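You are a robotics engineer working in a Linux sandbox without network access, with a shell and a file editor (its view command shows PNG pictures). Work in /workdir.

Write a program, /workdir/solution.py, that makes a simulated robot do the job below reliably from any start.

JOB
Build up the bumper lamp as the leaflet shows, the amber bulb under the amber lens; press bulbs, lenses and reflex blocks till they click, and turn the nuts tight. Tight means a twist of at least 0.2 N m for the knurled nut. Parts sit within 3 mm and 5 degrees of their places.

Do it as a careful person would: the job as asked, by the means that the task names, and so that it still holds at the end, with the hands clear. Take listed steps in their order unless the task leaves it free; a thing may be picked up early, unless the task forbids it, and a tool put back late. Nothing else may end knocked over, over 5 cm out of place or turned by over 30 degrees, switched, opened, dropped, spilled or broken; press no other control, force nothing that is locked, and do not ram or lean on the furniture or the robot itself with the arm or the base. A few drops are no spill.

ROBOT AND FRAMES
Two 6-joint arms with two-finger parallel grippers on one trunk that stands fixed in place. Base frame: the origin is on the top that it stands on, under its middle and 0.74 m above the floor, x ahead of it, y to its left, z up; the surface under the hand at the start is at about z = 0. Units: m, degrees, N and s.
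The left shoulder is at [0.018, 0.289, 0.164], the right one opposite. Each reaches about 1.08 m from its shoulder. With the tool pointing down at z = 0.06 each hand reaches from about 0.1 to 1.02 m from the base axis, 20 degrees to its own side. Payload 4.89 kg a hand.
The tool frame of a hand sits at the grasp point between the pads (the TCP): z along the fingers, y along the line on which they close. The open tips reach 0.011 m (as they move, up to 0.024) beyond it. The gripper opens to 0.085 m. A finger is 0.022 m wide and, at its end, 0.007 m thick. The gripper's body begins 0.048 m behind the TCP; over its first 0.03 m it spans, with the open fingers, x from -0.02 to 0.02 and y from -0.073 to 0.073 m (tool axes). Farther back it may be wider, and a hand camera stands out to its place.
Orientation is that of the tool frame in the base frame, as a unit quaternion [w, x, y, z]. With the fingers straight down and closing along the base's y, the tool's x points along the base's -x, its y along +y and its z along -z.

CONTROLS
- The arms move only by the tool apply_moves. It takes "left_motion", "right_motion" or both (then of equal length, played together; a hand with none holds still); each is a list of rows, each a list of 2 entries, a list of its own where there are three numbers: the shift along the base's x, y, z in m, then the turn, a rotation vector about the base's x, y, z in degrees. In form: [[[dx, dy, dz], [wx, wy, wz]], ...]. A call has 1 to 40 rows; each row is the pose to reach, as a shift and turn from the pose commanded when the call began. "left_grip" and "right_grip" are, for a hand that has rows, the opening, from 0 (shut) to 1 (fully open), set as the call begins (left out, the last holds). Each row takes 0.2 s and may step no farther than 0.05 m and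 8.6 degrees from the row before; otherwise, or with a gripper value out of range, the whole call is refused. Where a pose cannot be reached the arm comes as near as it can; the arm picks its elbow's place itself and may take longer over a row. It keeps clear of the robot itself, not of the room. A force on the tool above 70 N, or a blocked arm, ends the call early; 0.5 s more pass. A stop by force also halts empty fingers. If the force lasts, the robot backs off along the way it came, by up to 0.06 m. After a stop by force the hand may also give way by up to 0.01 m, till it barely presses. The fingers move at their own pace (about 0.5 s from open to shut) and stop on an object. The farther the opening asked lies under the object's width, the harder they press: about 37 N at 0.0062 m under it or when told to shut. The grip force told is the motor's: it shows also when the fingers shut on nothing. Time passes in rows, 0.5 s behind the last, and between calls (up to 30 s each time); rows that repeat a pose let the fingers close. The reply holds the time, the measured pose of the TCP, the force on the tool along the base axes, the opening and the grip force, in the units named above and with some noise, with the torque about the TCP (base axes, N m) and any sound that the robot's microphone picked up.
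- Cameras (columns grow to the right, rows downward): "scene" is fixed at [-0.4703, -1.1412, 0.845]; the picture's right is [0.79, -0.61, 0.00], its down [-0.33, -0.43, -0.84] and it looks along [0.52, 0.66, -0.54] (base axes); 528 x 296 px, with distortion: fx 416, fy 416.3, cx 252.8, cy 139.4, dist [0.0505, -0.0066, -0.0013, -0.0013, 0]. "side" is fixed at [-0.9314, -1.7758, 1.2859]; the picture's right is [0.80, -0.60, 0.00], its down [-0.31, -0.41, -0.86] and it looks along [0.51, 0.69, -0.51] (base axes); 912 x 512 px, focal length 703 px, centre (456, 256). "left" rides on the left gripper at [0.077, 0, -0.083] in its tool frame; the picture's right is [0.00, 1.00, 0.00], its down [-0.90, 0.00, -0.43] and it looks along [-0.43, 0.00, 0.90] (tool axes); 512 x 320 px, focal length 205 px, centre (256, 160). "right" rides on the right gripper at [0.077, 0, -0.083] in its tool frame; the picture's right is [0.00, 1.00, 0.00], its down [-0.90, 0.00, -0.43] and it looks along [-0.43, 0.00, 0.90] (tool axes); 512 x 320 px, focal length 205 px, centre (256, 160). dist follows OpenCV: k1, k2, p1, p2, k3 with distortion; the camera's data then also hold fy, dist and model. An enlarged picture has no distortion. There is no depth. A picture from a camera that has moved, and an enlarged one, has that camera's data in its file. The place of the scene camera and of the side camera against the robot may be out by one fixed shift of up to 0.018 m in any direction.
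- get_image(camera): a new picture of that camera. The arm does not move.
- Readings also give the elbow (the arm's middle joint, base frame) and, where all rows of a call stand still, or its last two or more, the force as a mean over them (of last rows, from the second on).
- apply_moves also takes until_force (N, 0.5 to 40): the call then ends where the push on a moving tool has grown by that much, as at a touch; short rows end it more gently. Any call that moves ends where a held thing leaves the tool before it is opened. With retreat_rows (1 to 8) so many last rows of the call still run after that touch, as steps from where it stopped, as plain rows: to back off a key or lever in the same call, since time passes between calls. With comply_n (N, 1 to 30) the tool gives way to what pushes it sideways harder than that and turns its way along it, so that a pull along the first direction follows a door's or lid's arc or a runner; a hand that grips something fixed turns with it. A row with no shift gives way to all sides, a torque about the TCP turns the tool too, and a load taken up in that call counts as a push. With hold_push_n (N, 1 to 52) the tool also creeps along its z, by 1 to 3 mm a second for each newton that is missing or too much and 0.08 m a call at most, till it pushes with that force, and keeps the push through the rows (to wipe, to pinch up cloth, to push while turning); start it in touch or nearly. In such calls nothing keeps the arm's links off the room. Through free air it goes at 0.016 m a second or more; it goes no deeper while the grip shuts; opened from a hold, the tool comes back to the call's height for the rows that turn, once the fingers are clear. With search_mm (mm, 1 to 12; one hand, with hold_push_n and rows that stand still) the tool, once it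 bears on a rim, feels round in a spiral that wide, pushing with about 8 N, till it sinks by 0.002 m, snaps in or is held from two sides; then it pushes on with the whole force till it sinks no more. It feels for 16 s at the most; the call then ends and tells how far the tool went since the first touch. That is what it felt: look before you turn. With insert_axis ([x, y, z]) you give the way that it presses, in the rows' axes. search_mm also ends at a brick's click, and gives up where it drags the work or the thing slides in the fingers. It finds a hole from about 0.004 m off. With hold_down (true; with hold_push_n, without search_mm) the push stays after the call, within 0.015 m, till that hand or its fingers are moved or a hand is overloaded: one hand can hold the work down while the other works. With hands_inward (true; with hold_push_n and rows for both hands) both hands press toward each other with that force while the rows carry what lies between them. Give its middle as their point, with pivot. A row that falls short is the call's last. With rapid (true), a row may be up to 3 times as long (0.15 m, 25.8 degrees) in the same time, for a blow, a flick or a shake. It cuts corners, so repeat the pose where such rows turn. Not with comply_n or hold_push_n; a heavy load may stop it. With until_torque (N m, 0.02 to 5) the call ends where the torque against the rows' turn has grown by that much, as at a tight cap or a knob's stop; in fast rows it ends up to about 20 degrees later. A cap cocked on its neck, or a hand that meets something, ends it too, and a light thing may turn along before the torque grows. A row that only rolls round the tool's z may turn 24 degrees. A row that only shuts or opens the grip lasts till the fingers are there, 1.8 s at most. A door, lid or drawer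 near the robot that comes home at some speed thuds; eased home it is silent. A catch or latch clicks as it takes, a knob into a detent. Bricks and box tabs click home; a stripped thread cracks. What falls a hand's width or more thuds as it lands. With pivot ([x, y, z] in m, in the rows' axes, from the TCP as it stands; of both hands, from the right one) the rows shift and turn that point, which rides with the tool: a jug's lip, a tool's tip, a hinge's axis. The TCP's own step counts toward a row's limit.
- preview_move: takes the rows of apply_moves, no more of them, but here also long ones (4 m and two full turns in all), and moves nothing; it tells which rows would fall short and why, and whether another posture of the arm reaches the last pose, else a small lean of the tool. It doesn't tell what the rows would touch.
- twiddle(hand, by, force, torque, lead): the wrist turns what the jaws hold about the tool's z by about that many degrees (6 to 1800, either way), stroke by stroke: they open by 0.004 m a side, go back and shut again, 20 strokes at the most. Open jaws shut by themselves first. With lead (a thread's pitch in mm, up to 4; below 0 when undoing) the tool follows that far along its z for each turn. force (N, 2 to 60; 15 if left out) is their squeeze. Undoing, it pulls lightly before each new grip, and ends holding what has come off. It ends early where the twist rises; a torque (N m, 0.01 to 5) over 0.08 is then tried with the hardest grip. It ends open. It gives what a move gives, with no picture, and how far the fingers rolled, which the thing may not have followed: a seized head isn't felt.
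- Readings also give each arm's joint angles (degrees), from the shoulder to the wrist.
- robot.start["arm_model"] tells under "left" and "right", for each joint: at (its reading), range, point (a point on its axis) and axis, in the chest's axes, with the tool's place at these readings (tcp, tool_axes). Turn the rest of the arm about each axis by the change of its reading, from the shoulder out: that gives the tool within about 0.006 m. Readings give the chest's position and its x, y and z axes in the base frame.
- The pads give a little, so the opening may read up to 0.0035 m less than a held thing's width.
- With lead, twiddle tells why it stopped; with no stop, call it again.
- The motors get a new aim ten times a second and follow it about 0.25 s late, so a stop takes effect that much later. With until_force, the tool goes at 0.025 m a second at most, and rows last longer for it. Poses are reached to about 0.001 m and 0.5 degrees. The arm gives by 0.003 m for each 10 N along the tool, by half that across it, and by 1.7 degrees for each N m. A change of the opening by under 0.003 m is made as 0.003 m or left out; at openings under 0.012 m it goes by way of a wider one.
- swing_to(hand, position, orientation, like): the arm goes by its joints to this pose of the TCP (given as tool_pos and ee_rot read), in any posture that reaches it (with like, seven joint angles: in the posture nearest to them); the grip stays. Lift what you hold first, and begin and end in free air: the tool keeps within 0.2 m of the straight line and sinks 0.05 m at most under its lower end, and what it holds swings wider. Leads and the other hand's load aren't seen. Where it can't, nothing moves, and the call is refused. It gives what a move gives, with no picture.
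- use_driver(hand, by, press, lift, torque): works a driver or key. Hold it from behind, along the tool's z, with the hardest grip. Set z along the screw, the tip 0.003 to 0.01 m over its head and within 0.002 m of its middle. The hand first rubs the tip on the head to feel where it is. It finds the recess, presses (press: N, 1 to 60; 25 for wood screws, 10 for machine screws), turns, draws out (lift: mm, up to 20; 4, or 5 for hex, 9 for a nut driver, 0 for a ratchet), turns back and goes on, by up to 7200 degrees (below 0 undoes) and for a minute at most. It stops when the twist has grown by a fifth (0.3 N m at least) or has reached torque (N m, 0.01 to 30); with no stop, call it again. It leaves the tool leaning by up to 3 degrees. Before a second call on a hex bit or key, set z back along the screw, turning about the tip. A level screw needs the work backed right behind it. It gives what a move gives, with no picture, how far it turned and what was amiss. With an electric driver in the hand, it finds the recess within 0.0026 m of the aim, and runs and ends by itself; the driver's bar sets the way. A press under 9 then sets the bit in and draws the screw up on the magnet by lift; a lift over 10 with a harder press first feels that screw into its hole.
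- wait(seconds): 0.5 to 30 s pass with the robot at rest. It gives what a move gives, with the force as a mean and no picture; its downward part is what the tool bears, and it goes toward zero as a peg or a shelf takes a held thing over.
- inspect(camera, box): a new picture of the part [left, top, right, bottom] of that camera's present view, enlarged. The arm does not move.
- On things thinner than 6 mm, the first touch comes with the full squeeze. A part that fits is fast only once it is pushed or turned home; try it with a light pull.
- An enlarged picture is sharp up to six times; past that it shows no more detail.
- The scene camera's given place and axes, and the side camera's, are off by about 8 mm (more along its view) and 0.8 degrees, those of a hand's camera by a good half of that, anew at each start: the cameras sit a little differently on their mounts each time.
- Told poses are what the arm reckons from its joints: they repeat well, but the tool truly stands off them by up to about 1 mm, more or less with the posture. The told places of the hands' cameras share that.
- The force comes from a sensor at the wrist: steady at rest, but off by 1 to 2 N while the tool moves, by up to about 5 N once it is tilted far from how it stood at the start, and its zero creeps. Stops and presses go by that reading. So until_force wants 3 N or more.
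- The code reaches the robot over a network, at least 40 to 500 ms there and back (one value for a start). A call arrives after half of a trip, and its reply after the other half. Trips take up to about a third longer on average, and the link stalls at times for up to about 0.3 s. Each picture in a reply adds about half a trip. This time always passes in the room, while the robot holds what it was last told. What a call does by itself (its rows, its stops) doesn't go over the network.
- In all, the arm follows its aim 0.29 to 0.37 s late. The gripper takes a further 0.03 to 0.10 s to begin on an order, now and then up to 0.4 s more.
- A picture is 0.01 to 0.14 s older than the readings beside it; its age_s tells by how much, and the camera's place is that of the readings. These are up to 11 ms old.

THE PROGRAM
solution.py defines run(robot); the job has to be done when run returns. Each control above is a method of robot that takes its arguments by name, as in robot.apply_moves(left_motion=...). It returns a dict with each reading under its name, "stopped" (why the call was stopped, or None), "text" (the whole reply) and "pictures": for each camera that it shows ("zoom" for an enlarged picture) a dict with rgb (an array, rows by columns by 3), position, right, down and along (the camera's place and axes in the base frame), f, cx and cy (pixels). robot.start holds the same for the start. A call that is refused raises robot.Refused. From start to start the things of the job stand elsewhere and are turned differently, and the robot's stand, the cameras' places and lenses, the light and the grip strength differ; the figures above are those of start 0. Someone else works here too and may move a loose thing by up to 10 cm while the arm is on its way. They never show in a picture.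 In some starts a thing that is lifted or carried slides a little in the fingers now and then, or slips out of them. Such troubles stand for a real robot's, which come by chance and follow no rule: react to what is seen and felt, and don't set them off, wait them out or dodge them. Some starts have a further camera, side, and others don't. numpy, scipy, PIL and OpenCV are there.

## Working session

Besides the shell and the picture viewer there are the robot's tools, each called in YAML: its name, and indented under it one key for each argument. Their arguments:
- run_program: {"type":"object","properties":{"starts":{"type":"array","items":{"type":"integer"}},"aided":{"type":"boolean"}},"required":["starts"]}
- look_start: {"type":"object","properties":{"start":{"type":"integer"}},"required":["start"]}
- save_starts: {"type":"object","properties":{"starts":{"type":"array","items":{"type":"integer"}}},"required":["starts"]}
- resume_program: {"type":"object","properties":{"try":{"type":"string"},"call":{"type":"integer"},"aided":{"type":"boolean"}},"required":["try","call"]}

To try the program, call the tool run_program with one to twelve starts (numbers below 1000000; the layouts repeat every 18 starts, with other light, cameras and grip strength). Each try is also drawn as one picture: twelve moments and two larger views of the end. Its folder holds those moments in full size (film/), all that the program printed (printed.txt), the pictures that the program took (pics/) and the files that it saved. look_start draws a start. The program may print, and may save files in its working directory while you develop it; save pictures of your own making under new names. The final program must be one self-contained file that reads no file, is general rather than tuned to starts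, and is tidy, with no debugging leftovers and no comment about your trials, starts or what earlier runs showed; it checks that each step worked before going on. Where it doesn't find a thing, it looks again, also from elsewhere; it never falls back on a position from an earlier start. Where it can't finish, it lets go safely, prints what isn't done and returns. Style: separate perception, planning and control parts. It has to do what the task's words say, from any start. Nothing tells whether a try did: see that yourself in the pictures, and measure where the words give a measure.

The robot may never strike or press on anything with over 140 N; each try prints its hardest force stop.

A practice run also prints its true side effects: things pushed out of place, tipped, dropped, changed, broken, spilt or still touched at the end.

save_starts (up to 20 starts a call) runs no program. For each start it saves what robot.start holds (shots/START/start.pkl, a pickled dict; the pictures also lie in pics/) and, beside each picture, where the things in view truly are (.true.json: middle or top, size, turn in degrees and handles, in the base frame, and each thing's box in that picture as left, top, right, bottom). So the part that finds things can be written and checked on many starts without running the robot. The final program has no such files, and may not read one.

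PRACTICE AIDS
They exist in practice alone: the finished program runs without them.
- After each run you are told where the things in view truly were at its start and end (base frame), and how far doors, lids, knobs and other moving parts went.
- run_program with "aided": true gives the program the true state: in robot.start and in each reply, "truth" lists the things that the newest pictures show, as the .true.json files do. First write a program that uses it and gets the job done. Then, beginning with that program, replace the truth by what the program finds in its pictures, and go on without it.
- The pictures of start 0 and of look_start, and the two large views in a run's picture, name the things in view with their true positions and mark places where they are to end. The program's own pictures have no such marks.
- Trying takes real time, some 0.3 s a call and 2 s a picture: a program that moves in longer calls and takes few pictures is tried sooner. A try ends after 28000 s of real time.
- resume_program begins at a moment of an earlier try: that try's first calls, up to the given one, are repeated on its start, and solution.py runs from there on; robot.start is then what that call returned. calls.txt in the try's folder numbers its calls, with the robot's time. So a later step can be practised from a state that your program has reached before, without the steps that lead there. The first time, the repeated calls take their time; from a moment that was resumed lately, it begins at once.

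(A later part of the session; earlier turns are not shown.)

run_program:
  starts: [838,839,840,841,842,843,844,845,846,847]

```text
start 838: the program ran to its end; ended at 2146 s after 863 calls; force stops 0; side effects: none; picture: runs/062_start838/film.png
truly, at the start (base frame, m): chrome reflector middle [0.173, 0.36, 0.01], turned 83.0 degrees; chrome reflector middle [0.418, 0.077, 0.01], turned -37.0 degrees; chrome reflector middle [0.205, 0.104, 0.01], turned 152.0 degrees; lamp bezel middle [0.428, -0.165, 0.012], turned -94.0 degrees; amber bulb middle [0.061, 0.163, 0.01], turned 178.0 degrees; clear bulb middle [0.142, 0.012, 0.01], turned 48.0 degrees; clear bulb middle [0.398, 0.225, 0.01], turned 142.0 degrees; amber lamp lens middle [0.28, -0.418, 0.022], turned -107.0 degrees; red lamp lens middle [0.104, -0.216, 0.022], turned 110.0 degrees; white lamp lens middle [0.4, -0.528, 0.022], turned 34.0 degrees; red reflex block middle [0.155, -0.534, 0.013], turned -90.0 degrees; red reflex block middle [0.288, -0.545, 0.013], turned 0.0 degrees; knurled nut middle [0.516, -0.469, 0.008], turned 31.0 degrees; knurled nut middle [0.224, -0.602, 0.008], turned -97.0 degrees; leaflet middle [0.604, -0.055, 0.133], turned -91.0 degrees; bezel rest middle [0.385, -0.155, 0.006], turned -93.0 degrees
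truly, at the end (base frame, m): chrome reflector middle [0.25, -0.086, 0.034], turned -89.0 degrees; chrome reflector middle [0.25, -0.15, 0.034], turned -90.0 degrees; chrome reflector middle [0.25, -0.214, 0.034], turned -90.0 degrees; lamp bezel middle [0.25, -0.149, 0.036], turned -90.0 degrees; amber bulb middle [0.25, -0.086, 0.049], turned 90.0 degrees; clear bulb middle [0.25, -0.214, 0.049], turned 90.0 degrees; clear bulb middle [0.25, -0.15, 0.049], turned 90.0 degrees; amber lamp lens middle [0.25, -0.086, 0.052], turned -90.0 degrees; red lamp lens middle [0.25, -0.15, 0.051], turned 90.0 degrees; white lamp lens middle [0.25, -0.214, 0.051], turned 90.0 degrees; red reflex block middle [0.25, -0.041, 0.037], turned -90.0 degrees; red reflex block middle [0.25, -0.259, 0.037], turned -90.0 degrees; knurled nut middle [0.516, -0.469, 0.008], turned 31.0 degrees; knurled nut middle [0.224, -0.602, 0.008], turned -97.0 degrees; bezel rest middle [0.385, -0.155, 0.006], turned -93.0 degrees; leaflet middle [0.604, -0.055, 0.133], turned -91.0 degrees
While fitting the bezel: the right hand lost what it held.
Stopped: the bezel could not be fitted. Not fitted: bezel, nut, nut.
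While clearing the hands: the right arm is hemmed in.

start 839: the program ran to its end; ended at 2678 s after 835 calls; force stops 0; side effects: none; picture: runs/062_start839/film.png
truly, at the start (base frame, m): chrome reflector middle [0.356, 0.137, 0.01], turned -55.0 degrees; chrome reflector middle [0.196, 0.266, 0.01], turned 69.0 degrees; chrome reflector middle [0.194, 0.151, 0.01], turned -113.0 degrees; lamp bezel middle [0.336, -0.113, 0.018], turned -88.0 degrees; amber bulb middle [0.12, 0.18, 0.01], turned -141.0 degrees; clear bulb middle [0.406, 0.341, 0.01], turned -58.0 degrees; clear bulb middle [0.447, 0.249, 0.01], turned -149.0 degrees; amber lamp lens middle [0.105, -0.545, 0.022], turned -164.0 degrees; red lamp lens middle [0.342, -0.436, 0.022], turned -114.0 degrees; white lamp lens middle [0.334, -0.612, 0.022], turned -2.0 degrees; red reflex block middle [0.228, -0.446, 0.013], turned 96.0 degrees; red reflex block middle [0.062, -0.236, 0.013], turned 135.0 degrees; knurled nut middle [0.431, -0.428, 0.008], turned 24.0 degrees; knurled nut middle [0.075, -0.608, 0.008], turned -11.0 degrees; leaflet middle [0.541, -0.14, 0.133], turned -96.0 degrees; bezel rest middle [0.336, -0.113, 0.006], turned -88.0 degrees
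truly, at the end (base frame, m): chrome reflector middle [0.2, -0.036, 0.034], turned 90.0 degrees; chrome reflector middle [0.2, -0.1, 0.034], turned -90.0 degrees; chrome reflector middle [0.2, -0.164, 0.034], turned 90.0 degrees; lamp bezel middle [0.201, -0.099, 0.036], turned -90.0 degrees; amber bulb middle [0.2, -0.036, 0.049], turned 91.0 degrees; clear bulb middle [0.2, -0.1, 0.049], turned 90.0 degrees; clear bulb middle [0.2, -0.164, 0.049], turned 89.0 degrees; amber lamp lens middle [0.2, -0.036, 0.051], turned 90.0 degrees; red lamp lens middle [0.2, -0.1, 0.051], turned 90.0 degrees; white lamp lens middle [0.2, -0.164, 0.051], turned 90.0 degrees; red reflex block middle [0.2, 0.009, 0.037], turned -90.0 degrees; red reflex block middle [0.2, -0.209, 0.037], turned -90.0 degrees; knurled nut middle [0.2, -0.25, 0.05], turned -6.0 degrees; knurled nut middle [0.2, 0.05, 0.049], turned 20.0 degrees
The lamp is built up.

start 840: the program ran to its end; ended at 5937 s after 1982 calls; force stops 0; side effects: none; picture: runs/062_start840/film.png
truly, at the start (base frame, m): chrome reflector middle [0.401, 0.346, 0.01], turned 134.0 degrees; chrome reflector middle [0.393, 0.495, 0.01], turned 121.0 degrees; chrome reflector middle [0.229, 0.512, 0.01], turned 92.0 degrees; lamp bezel middle [0.34, -0.012, 0.015], turned 93.0 degrees; amber bulb middle [0.399, 0.221, 0.01], turned -13.0 degrees; clear bulb middle [0.185, 0.351, 0.01], turned -157.0 degrees; clear bulb middle [0.339, 0.233, 0.01], turned -178.0 degrees; amber lamp lens middle [0.425, -0.126, 0.022], turned -94.0 degrees; red lamp lens middle [0.113, 0.089, 0.022], turned 85.0 degrees; white lamp lens middle [0.129, -0.157, 0.022], turned 29.0 degrees; red reflex block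 middle [0.442, 0.076, 0.013], turned -25.0 degrees; red reflex block middle [0.077, -0.254, 0.013], turned -85.0 degrees; knurled nut middle [0.432, -0.281, 0.008], turned 173.0 degrees; knurled nut middle [0.36, -0.299, 0.008], turned 160.0 degrees; leaflet middle [0.587, 0.025, 0.133], turned -89.0 degrees; bulb stand middle [0.315, 0.37, 0.008], turned -90.0 degrees
truly, at the end (base frame, m): chrome reflector middle [0.251, 0.114, 0.034], turned -90.0 degrees; chrome reflector middle [0.25, -0.014, 0.034], turned 90.0 degrees; chrome reflector middle [0.25, 0.05, 0.034], turned -90.0 degrees; lamp bezel middle [0.34, -0.012, 0.015], turned 93.0 degrees; amber bulb middle [0.399, 0.221, 0.01], turned -13.0 degrees; clear bulb middle [0.185, 0.351, 0.01], turned -157.0 degrees; clear bulb middle [0.125, -0.057, 0.01], turned -106.0 degrees; amber lamp lens middle [0.425, -0.126, 0.022], turned -94.0 degrees; red reflex block middle [0.442, 0.076, 0.013], turned -25.0 degrees; red reflex block middle [0.077, -0.254, 0.013], turned -85.0 degrees; knurled nut middle [0.432, -0.281, 0.008], turned 173.0 degrees; knurled nut middle [0.36, -0.299, 0.008], turned 160.0 degrees
While fitting the reflector: the reflector could not be reached: the fingers met something.
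While fitting the reflector: the reflector could not be reached: the fingers met something.
While fitting the reflector: the reflector could not be reached: the fingers met something.
While fitting the reflector: the reflector could not be reached: the fingers met something.
While fitting the reflector: the reflector could not be reached: the fingers met something.
While fitting the clear bulb: the clear bulb did not get to its seat.
While fitting the clear bulb: the clear bulb did not get to its seat.
While fitting the clear bulb: the clear bulb did not get to its seat.
While fitting the clear bulb: the clear bulb did not get to its seat.
While fitting the clear bulb: the clear bulb did not get to its seat.
While fitting the clear bulb: the clear bulb did not get to its seat.
While fitting the clear bulb: the clear bulb did not get to its seat.
While fitting the clear bulb: the clear bulb did not get to its seat.
While fitting the clear bulb: the clear bulb did not get to its seat.
While fitting the clear bulb: the clear bulb did not get to its seat.
Stopped: the clear bulb could not be fitted. Not fitted: clear bulb, clear bulb, amber bulb, white lens, red lens, amber lens, reflex block, reflex block, bezel, nut, nut.

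start 841: the program ran to its end; ended at 3303 s after 1102 calls; force stops 0; side effects: none; picture: runs/062_start841/film.png
truly, at the start (base frame, m): chrome reflector middle [0.404, 0.259, 0.01], turned 7.0 degrees; chrome reflector middle [0.116, 0.3, 0.01], turned 79.0 degrees; chrome reflector middle [0.128, -0.049, 0.01], turned 8.0 degrees; lamp bezel middle [0.394, -0.044, 0.015], turned -86.0 degrees; amber bulb middle [0.38, 0.378, 0.01], turned -4.0 degrees; clear bulb middle [0.164, 0.181, 0.01], turned -20.0 degrees; clear bulb middle [0.118, 0.029, 0.01], turned -41.0 degrees; amber lamp lens middle [0.352, -0.486, 0.022], turned 96.0 degrees; red lamp lens middle [0.21, -0.504, 0.022], turned -41.0 degrees; white lamp lens middle [0.283, -0.36, 0.022], turned 127.0 degrees; red reflex block middle [0.093, -0.132, 0.013], turned -51.0 degrees; red reflex block middle [0.34, -0.27, 0.013], turned -115.0 degrees; knurled nut middle [0.33, -0.636, 0.008], turned 50.0 degrees; knurled nut middle [0.462, -0.516, 0.008], turned -26.0 degrees; leaflet middle [0.59, -0.071, 0.133], turned -89.0 degrees; bezel rest middle [0.37, -0.1, 0.006], turned -90.0 degrees
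truly, at the end (base frame, m): chrome reflector middle [0.25, -0.165, 0.034], turned -90.0 degrees; chrome reflector middle [0.25, -0.1, 0.034], turned -90.0 degrees; chrome reflector middle [0.25, -0.036, 0.034], turned -90.0 degrees; lamp bezel middle [0.249, -0.101, 0.036], turned 90.0 degrees; clear bulb middle [0.25, -0.164, 0.049], turned 91.0 degrees; clear bulb middle [0.25, -0.1, 0.049], turned 89.0 degrees; amber lamp lens middle [0.25, -0.036, 0.051], turned -90.0 degrees; red lamp lens middle [0.25, -0.1, 0.051], turned 90.0 degrees; white lamp lens middle [0.25, -0.164, 0.051], turned -90.0 degrees; red reflex block middle [0.25, 0.009, 0.037], turned 90.0 degrees; red reflex block middle [0.25, -0.209, 0.037], turned 90.0 degrees; knurled nut middle [0.25, 0.05, 0.05], turned -105.0 degrees; knurled nut middle [0.25, -0.25, 0.05], turned 58.0 degrees
While fitting the clear bulb: the clear bulb could not be reached: the fingers met something.
While fitting the clear bulb: the clear bulb could not be reached: the fingers met something.
While fitting the clear bulb: the clear bulb could not be reached: the fingers met something.
While fitting the clear bulb: the clear bulb could not be reached: the fingers met something.
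While fitting the clear bulb: the clear bulb could not be reached: the fingers met something.
While fitting the clear bulb: the clear bulb could not be reached: the fingers met something.
While fitting the clear bulb: the clear bulb could not be reached: the fingers met something.
While fitting the reflex block: the reflex block would not go into its seat.
While fitting the reflex block: the reflex block lies otherwise than it seemed.
The lamp is built up.

start 842: the program ran to its end; ended at 2255 s after 767 calls; force stops 0; side effects: none; picture: runs/062_start842/film.png
truly, at the start (base frame, m): chrome reflector middle [0.22, 0.29, 0.01], turned -57.0 degrees; chrome reflector middle [0.251, 0.411, 0.01], turned 56.0 degrees; chrome reflector middle [0.387, 0.335, 0.01], turned 151.0 degrees; lamp bezel middle [0.323, -0.108, 0.017], turned 94.0 degrees; amber bulb middle [0.346, 0.248, 0.01], turned 114.0 degrees; clear bulb middle [0.113, 0.147, 0.01], turned 168.0 degrees; clear bulb middle [0.399, 0.129, 0.01], turned -114.0 degrees; amber lamp lens middle [0.162, -0.534, 0.022], turned 150.0 degrees; red lamp lens middle [0.31, -0.332, 0.022], turned -60.0 degrees; white lamp lens middle [0.293, -0.497, 0.022], turned -92.0 degrees; red reflex block middle [0.226, -0.344, 0.013], turned -63.0 degrees; red reflex block middle [0.033, -0.299, 0.013], turned -111.0 degrees; knurled nut middle [0.291, -0.407, 0.008], turned -52.0 degrees; knurled nut middle [0.43, -0.47, 0.008], turned -45.0 degrees; leaflet middle [0.548, -0.076, 0.133], turned -88.0 degrees; bezel rest middle [0.37, -0.05, 0.006], turned -90.0 degrees
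truly, at the end (base frame, m): chrome reflector middle [0.25, 0.014, 0.034], turned 90.0 degrees; chrome reflector middle [0.25, -0.05, 0.034], turned 90.0 degrees; chrome reflector middle [0.25, -0.114, 0.034], turned 90.0 degrees; lamp bezel middle [0.249, -0.049, 0.036], turned 90.0 degrees; amber bulb middle [0.25, 0.014, 0.049], turned 91.0 degrees; clear bulb middle [0.25, -0.05, 0.049], turned 89.0 degrees; clear bulb middle [0.25, -0.114, 0.049], turned 91.0 degrees; amber lamp lens middle [0.25, 0.014, 0.051], turned 90.0 degrees; red lamp lens middle [0.25, -0.05, 0.051], turned 90.0 degrees; white lamp lens middle [0.25, -0.114, 0.051], turned -90.0 degrees; red reflex block middle [0.25, -0.159, 0.037], turned 89.0 degrees; red reflex block middle [0.25, 0.059, 0.037], turned 90.0 degrees; knurled nut middle [0.25, -0.2, 0.05], turned 97.0 degrees; knurled nut middle [0.25, 0.1, 0.049], turned 6.0 degrees
While fitting the clear bulb: the right hand lost what it held.
While fitting the amber bulb: the amber bulb could not be reached: the fingers met something.
The lamp is built up.

start 843: the program ran to its end; ended at 2270 s after 802 calls; force stops 0; side effects: none; picture: runs/062_start843/film.png
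truly, at the start (base frame, m): chrome reflector middle [0.103, -0.061, 0.01], turned -131.0 degrees; chrome reflector middle [0.152, -0.229, 0.01], turned -114.0 degrees; chrome reflector middle [0.175, 0.085, 0.01], turned -147.0 degrees; lamp bezel middle [0.349, -0.209, 0.018], turned -90.0 degrees; amber bulb middle [0.38, 0.002, 0.01], turned 127.0 degrees; clear bulb middle [0.223, 0.23, 0.01], turned 68.0 degrees; clear bulb middle [0.372, 0.232, 0.01], turned 28.0 degrees; amber lamp lens middle [0.465, -0.632, 0.022], turned 94.0 degrees; red lamp lens middle [0.199, -0.532, 0.022], turned -134.0 degrees; white lamp lens middle [0.254, -0.762, 0.022], turned -134.0 degrees; red reflex block middle [0.387, -0.542, 0.013], turned -102.0 degrees; red reflex block middle [0.101, -0.704, 0.013], turned -70.0 degrees; knurled nut middle [0.298, -0.662, 0.008], turned -114.0 degrees; knurled nut middle [0.093, -0.639, 0.008], turned 108.0 degrees; leaflet middle [0.569, -0.209, 0.133], turned -79.0 degrees; bezel rest middle [0.349, -0.209, 0.006], turned -90.0 degrees
truly, at the end (base frame, m): chrome reflector middle [0.25, -0.186, 0.034], turned -90.0 degrees; chrome reflector middle [0.25, -0.25, 0.034], turned -90.0 degrees; lamp bezel middle [0.25, -0.25, 0.036], turned -90.0 degrees; amber bulb middle [0.25, -0.186, 0.049], turned -91.0 degrees; clear bulb middle [0.25, -0.25, 0.049], turned 90.0 degrees; amber lamp lens middle [0.25, -0.186, 0.051], turned 90.0 degrees; red lamp lens middle [0.25, -0.25, 0.051], turned -90.0 degrees; white lamp lens middle [0.25, -0.314, 0.051], turned -90.0 degrees; red reflex block middle [0.25, -0.359, 0.037], turned -90.0 degrees; red reflex block middle [0.25, -0.141, 0.037], turned 89.0 degrees; knurled nut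 middle [0.25, -0.4, 0.049], turned -102.0 degrees; knurled nut middle [0.25, -0.1, 0.049], turned 38.0 degrees
The lamp is built up.

start 844: the program ran to its end; ended at 2662 s after 809 calls; force stops 0; side effects: none; picture: runs/062_start844/film.png
truly, at the start (base frame, m): chrome reflector middle [0.258, 0.351, 0.01], turned 95.0 degrees; chrome reflector middle [0.409, 0.391, 0.01], turned -137.0 degrees; chrome reflector middle [0.069, 0.253, 0.01], turned -90.0 degrees; lamp bezel middle [0.357, 0.015, 0.018], turned 75.0 degrees; amber bulb middle [0.138, 0.204, 0.01], turned -27.0 degrees; clear bulb middle [0.146, 0.058, 0.01], turned 107.0 degrees; clear bulb middle [0.326, 0.296, 0.012], turned -34.0 degrees; amber lamp lens middle [0.353, -0.453, 0.022], turned 2.0 degrees; red lamp lens middle [0.374, -0.286, 0.022], turned 172.0 degrees; white lamp lens middle [0.01, -0.168, 0.022], turned -30.0 degrees; red reflex block middle [0.097, -0.202, 0.013], turned 69.0 degrees; red reflex block middle [0.174, -0.221, 0.013], turned -60.0 degrees; knurled nut middle [0.14, -0.02, 0.008], turned 32.0 degrees; knurled nut middle [0.322, -0.2, 0.008], turned 33.0 degrees; leaflet middle [0.591, 0.011, 0.133], turned -82.0 degrees; spray can middle [0.665, 0.61, 0.1], turned -96.0 degrees
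truly, at the end (base frame, m): chrome reflector middle [0.25, -0.014, 0.034], turned -90.0 degrees; chrome reflector middle [0.25, 0.05, 0.034], turned 90.0 degrees; chrome reflector middle [0.25, 0.114, 0.034], turned -90.0 degrees; lamp bezel middle [0.25, 0.049, 0.036], turned 90.0 degrees; amber bulb middle [0.25, 0.114, 0.049], turned -89.0 degrees; clear bulb middle [0.25, -0.014, 0.049], turned -91.0 degrees; clear bulb middle [0.25, 0.05, 0.049], turned 90.0 degrees; amber lamp lens middle [0.25, 0.114, 0.051], turned -89.0 degrees; red lamp lens middle [0.25, 0.05, 0.051], turned 90.0 degrees; white lamp lens middle [0.25, -0.014, 0.051], turned 90.0 degrees; red reflex block middle [0.25, -0.059, 0.037], turned -91.0 degrees; red reflex block middle [0.25, 0.159, 0.037], turned 90.0 degrees; knurled nut middle [0.25, -0.1, 0.05], turned 87.0 degrees; knurled nut middle [0.25, 0.2, 0.049], turned 139.0 degrees
While fitting the reflector: the right hand lost what it held.
While fitting the bezel: the bezel is not where it was.
While fitting the bezel: the bezel is not where it was.
The lamp is built up.

start 845: the program ran to its end; ended at 1948 s after 646 calls; force stops 0; side effects: none; picture: runs/062_start845/film.png
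truly, at the start (base frame, m): chrome reflector middle [0.215, 0.163, 0.01], turned -131.0 degrees; chrome reflector middle [0.386, 0.374, 0.01], turned 20.0 degrees; chrome reflector middle [0.056, 0.293, 0.01], turned 101.0 degrees; lamp bezel middle [0.399, -0.112, 0.018], turned -85.0 degrees; amber bulb middle [0.494, 0.125, 0.01], turned 117.0 degrees; clear bulb middle [0.31, 0.056, 0.01], turned 142.0 degrees; clear bulb middle [0.114, 0.186, 0.01], turned 0.0 degrees; amber lamp lens middle [0.398, -0.552, 0.022], turned 159.0 degrees; red lamp lens middle [0.263, -0.339, 0.022], turned 14.0 degrees; white lamp lens middle [0.056, -0.167, 0.022], turned 27.0 degrees; red reflex block middle [0.423, -0.358, 0.013], turned 45.0 degrees; red reflex block middle [0.227, -0.595, 0.013], turned 4.0 degrees; knurled nut middle [0.374, -0.416, 0.008], turned -16.0 degrees; knurled nut middle [0.268, -0.426, 0.008], turned 84.0 degrees; parts box middle [0.645, -0.62, 0.05], turned -86.0 degrees; leaflet middle [0.611, -0.18, 0.133], turned -93.0 degrees
truly, at the end (base frame, m): chrome reflector middle [0.25, -0.164, 0.034], turned -90.0 degrees; chrome reflector middle [0.25, -0.1, 0.034], turned 90.0 degrees; chrome reflector middle [0.25, -0.036, 0.034], turned 90.0 degrees; lamp bezel middle [0.251, -0.101, 0.036], turned 90.0 degrees; clear bulb middle [0.25, -0.164, 0.049], turned 90.0 degrees; clear bulb middle [0.25, -0.1, 0.049], turned 89.0 degrees; amber lamp lens middle [0.25, -0.036, 0.051], turned -90.0 degrees; red lamp lens middle [0.25, -0.1, 0.051], turned -90.0 degrees; white lamp lens middle [0.25, -0.164, 0.051], turned -90.0 degrees; red reflex block middle [0.25, 0.009, 0.037], turned 90.0 degrees; red reflex block middle [0.25, -0.209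, 0.037], turned -90.0 degrees; knurled nut middle [0.25, 0.05, 0.049], turned 121.0 degrees; knurled nut middle [0.25, -0.25, 0.049], turned -139.0 degrees
The lamp is built up.

start 846: the program ran to its end; ended at 3329 s after 1148 calls; force stops 0; side effects: none; picture: runs/062_start846/film.png
truly, at the start (base frame, m): chrome reflector middle [0.157, 0.263, 0.01], turned -166.0 degrees; chrome reflector middle [0.08, 0.103, 0.01], turned -142.0 degrees; chrome reflector middle [0.413, 0.12, 0.01], turned 53.0 degrees; lamp bezel middle [0.401, -0.132, 0.015], turned 93.0 degrees; amber bulb middle [0.123, 0.023, 0.01], turned -84.0 degrees; clear bulb middle [0.092, -0.191, 0.01], turned 85.0 degrees; clear bulb middle [0.397, 0.294, 0.01], turned -18.0 degrees; amber lamp lens middle [0.261, -0.672, 0.022], turned 151.0 degrees; red lamp lens middle [0.451, -0.424, 0.022], turned 88.0 degrees; white lamp lens middle [0.089, -0.272, 0.022], turned -62.0 degrees; red reflex block middle [0.493, -0.612, 0.013], turned 158.0 degrees; red reflex block middle [0.062, -0.575, 0.013], turned -34.0 degrees; knurled nut middle [0.29, -0.399, 0.008], turned 87.0 degrees; knurled nut middle [0.262, -0.556, 0.008], turned 104.0 degrees; leaflet middle [0.607, -0.153, 0.133], turned -87.0 degrees; parts box middle [0.645, -0.67, 0.05], turned -86.0 degrees
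truly, at the end (base frame, m): chrome reflector middle [0.25, -0.15, 0.034], turned -90.0 degrees; chrome reflector middle [0.25, -0.086, 0.034], turned 90.0 degrees; chrome reflector middle [0.25, -0.214, 0.034], turned 90.0 degrees; lamp bezel middle [0.25, -0.15, 0.036], turned -90.0 degrees; amber bulb middle [0.25, -0.086, 0.049], turned 89.0 degrees; clear bulb middle [0.25, -0.214, 0.049], turned 91.0 degrees; clear bulb middle [0.25, -0.15, 0.049], turned 89.0 degrees; amber lamp lens middle [0.25, -0.086, 0.051], turned 90.0 degrees; red lamp lens middle [0.25, -0.15, 0.051], turned -90.0 degrees; white lamp lens middle [0.25, -0.214, 0.051], turned -90.0 degrees; red reflex block middle [0.25, -0.041, 0.037], turned 90.0 degrees; red reflex block middle [0.25, -0.259, 0.037], turned 90.0 degrees; knurled nut middle [0.25, 0.0, 0.049], turned 12.0 degrees; knurled nut middle [0.25, -0.3, 0.05], turned 38.0 degrees
While fitting the nut: the nut was not gripped as planned.
While fitting the nut: the left hand lost what it held.
While fitting the nut: the nut was not gripped as planned.
While fitting the nut: the left hand lost what it held.
While fitting the nut: the nut could not be reached: the fingers met something.
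The lamp is built up.

start 847: the program ran to its end; ended at 2858 s after 970 calls; force stops 0; side effects: none; picture: runs/062_start847/film.png
truly, at the start (base frame, m): chrome reflector middle [0.133, 0.241, 0.01], turned 3.0 degrees; chrome reflector middle [0.437, 0.401, 0.01], turned 136.0 degrees; chrome reflector middle [0.179, 0.464, 0.01], turned 152.0 degrees; lamp bezel middle [0.415, -0.031, 0.012], turned 81.0 degrees; amber bulb middle [0.376, 0.315, 0.01], turned 174.0 degrees; clear bulb middle [0.25, 0.583, 0.01], turned -113.0 degrees; clear bulb middle [0.376, 0.493, 0.01], turned 22.0 degrees; amber lamp lens middle [0.281, -0.327, 0.022], turned 22.0 degrees; red lamp lens middle [0.088, 0.119, 0.022], turned -172.0 degrees; white lamp lens middle [0.396, -0.271, 0.022], turned 116.0 degrees; red reflex block middle [0.296, -0.107, 0.013], turned 64.0 degrees; red reflex block middle [0.183, -0.121, 0.013], turned 49.0 degrees; knurled nut middle [0.192, -0.059, 0.008], turned -108.0 degrees; knurled nut middle [0.092, -0.215, 0.008], turned 31.0 degrees; leaflet middle [0.592, 0.077, 0.133], turned -88.0 degrees; bulb stand middle [0.315, 0.47, 0.008], turned -90.0 degrees
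truly, at the end (base frame, m): chrome reflector middle [0.251, 0.086, 0.034], turned 90.0 degrees; chrome reflector middle [0.25, 0.214, 0.034], turned -90.0 degrees; chrome reflector middle [0.25, 0.15, 0.034], turned 90.0 degrees; lamp bezel middle [0.25, 0.149, 0.036], turned 90.0 degrees; amber bulb middle [0.25, 0.214, 0.049], turned -91.0 degrees; clear bulb middle [0.25, 0.15, 0.049], turned -88.0 degrees; clear bulb middle [0.25, 0.086, 0.049], turned -91.0 degrees; amber lamp lens middle [0.25, 0.214, 0.051], turned -90.0 degrees; red lamp lens middle [0.25, 0.15, 0.051], turned 90.0 degrees; white lamp lens middle [0.25, 0.086, 0.051], turned -90.0 degrees; red reflex block middle [0.25, 0.259, 0.037], turned -89.0 degrees; red reflex block middle [0.25, 0.041, 0.037], turned 90.0 degrees; knurled nut middle [0.25, 0.0, 0.05], turned 98.0 degrees; knurled nut middle [0.25, 0.3, 0.05], turned -57.0 degrees
While fitting the reflector: the right arm fell short by 0.023 m.
While fitting the amber lens: the right hand lost what it held.
While fitting the nut: the nut was not gripped as planned.
While fitting the nut: the nut was not gripped as planned.
While fitting the nut: the left hand lost what it held.
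The lamp is built up.
```

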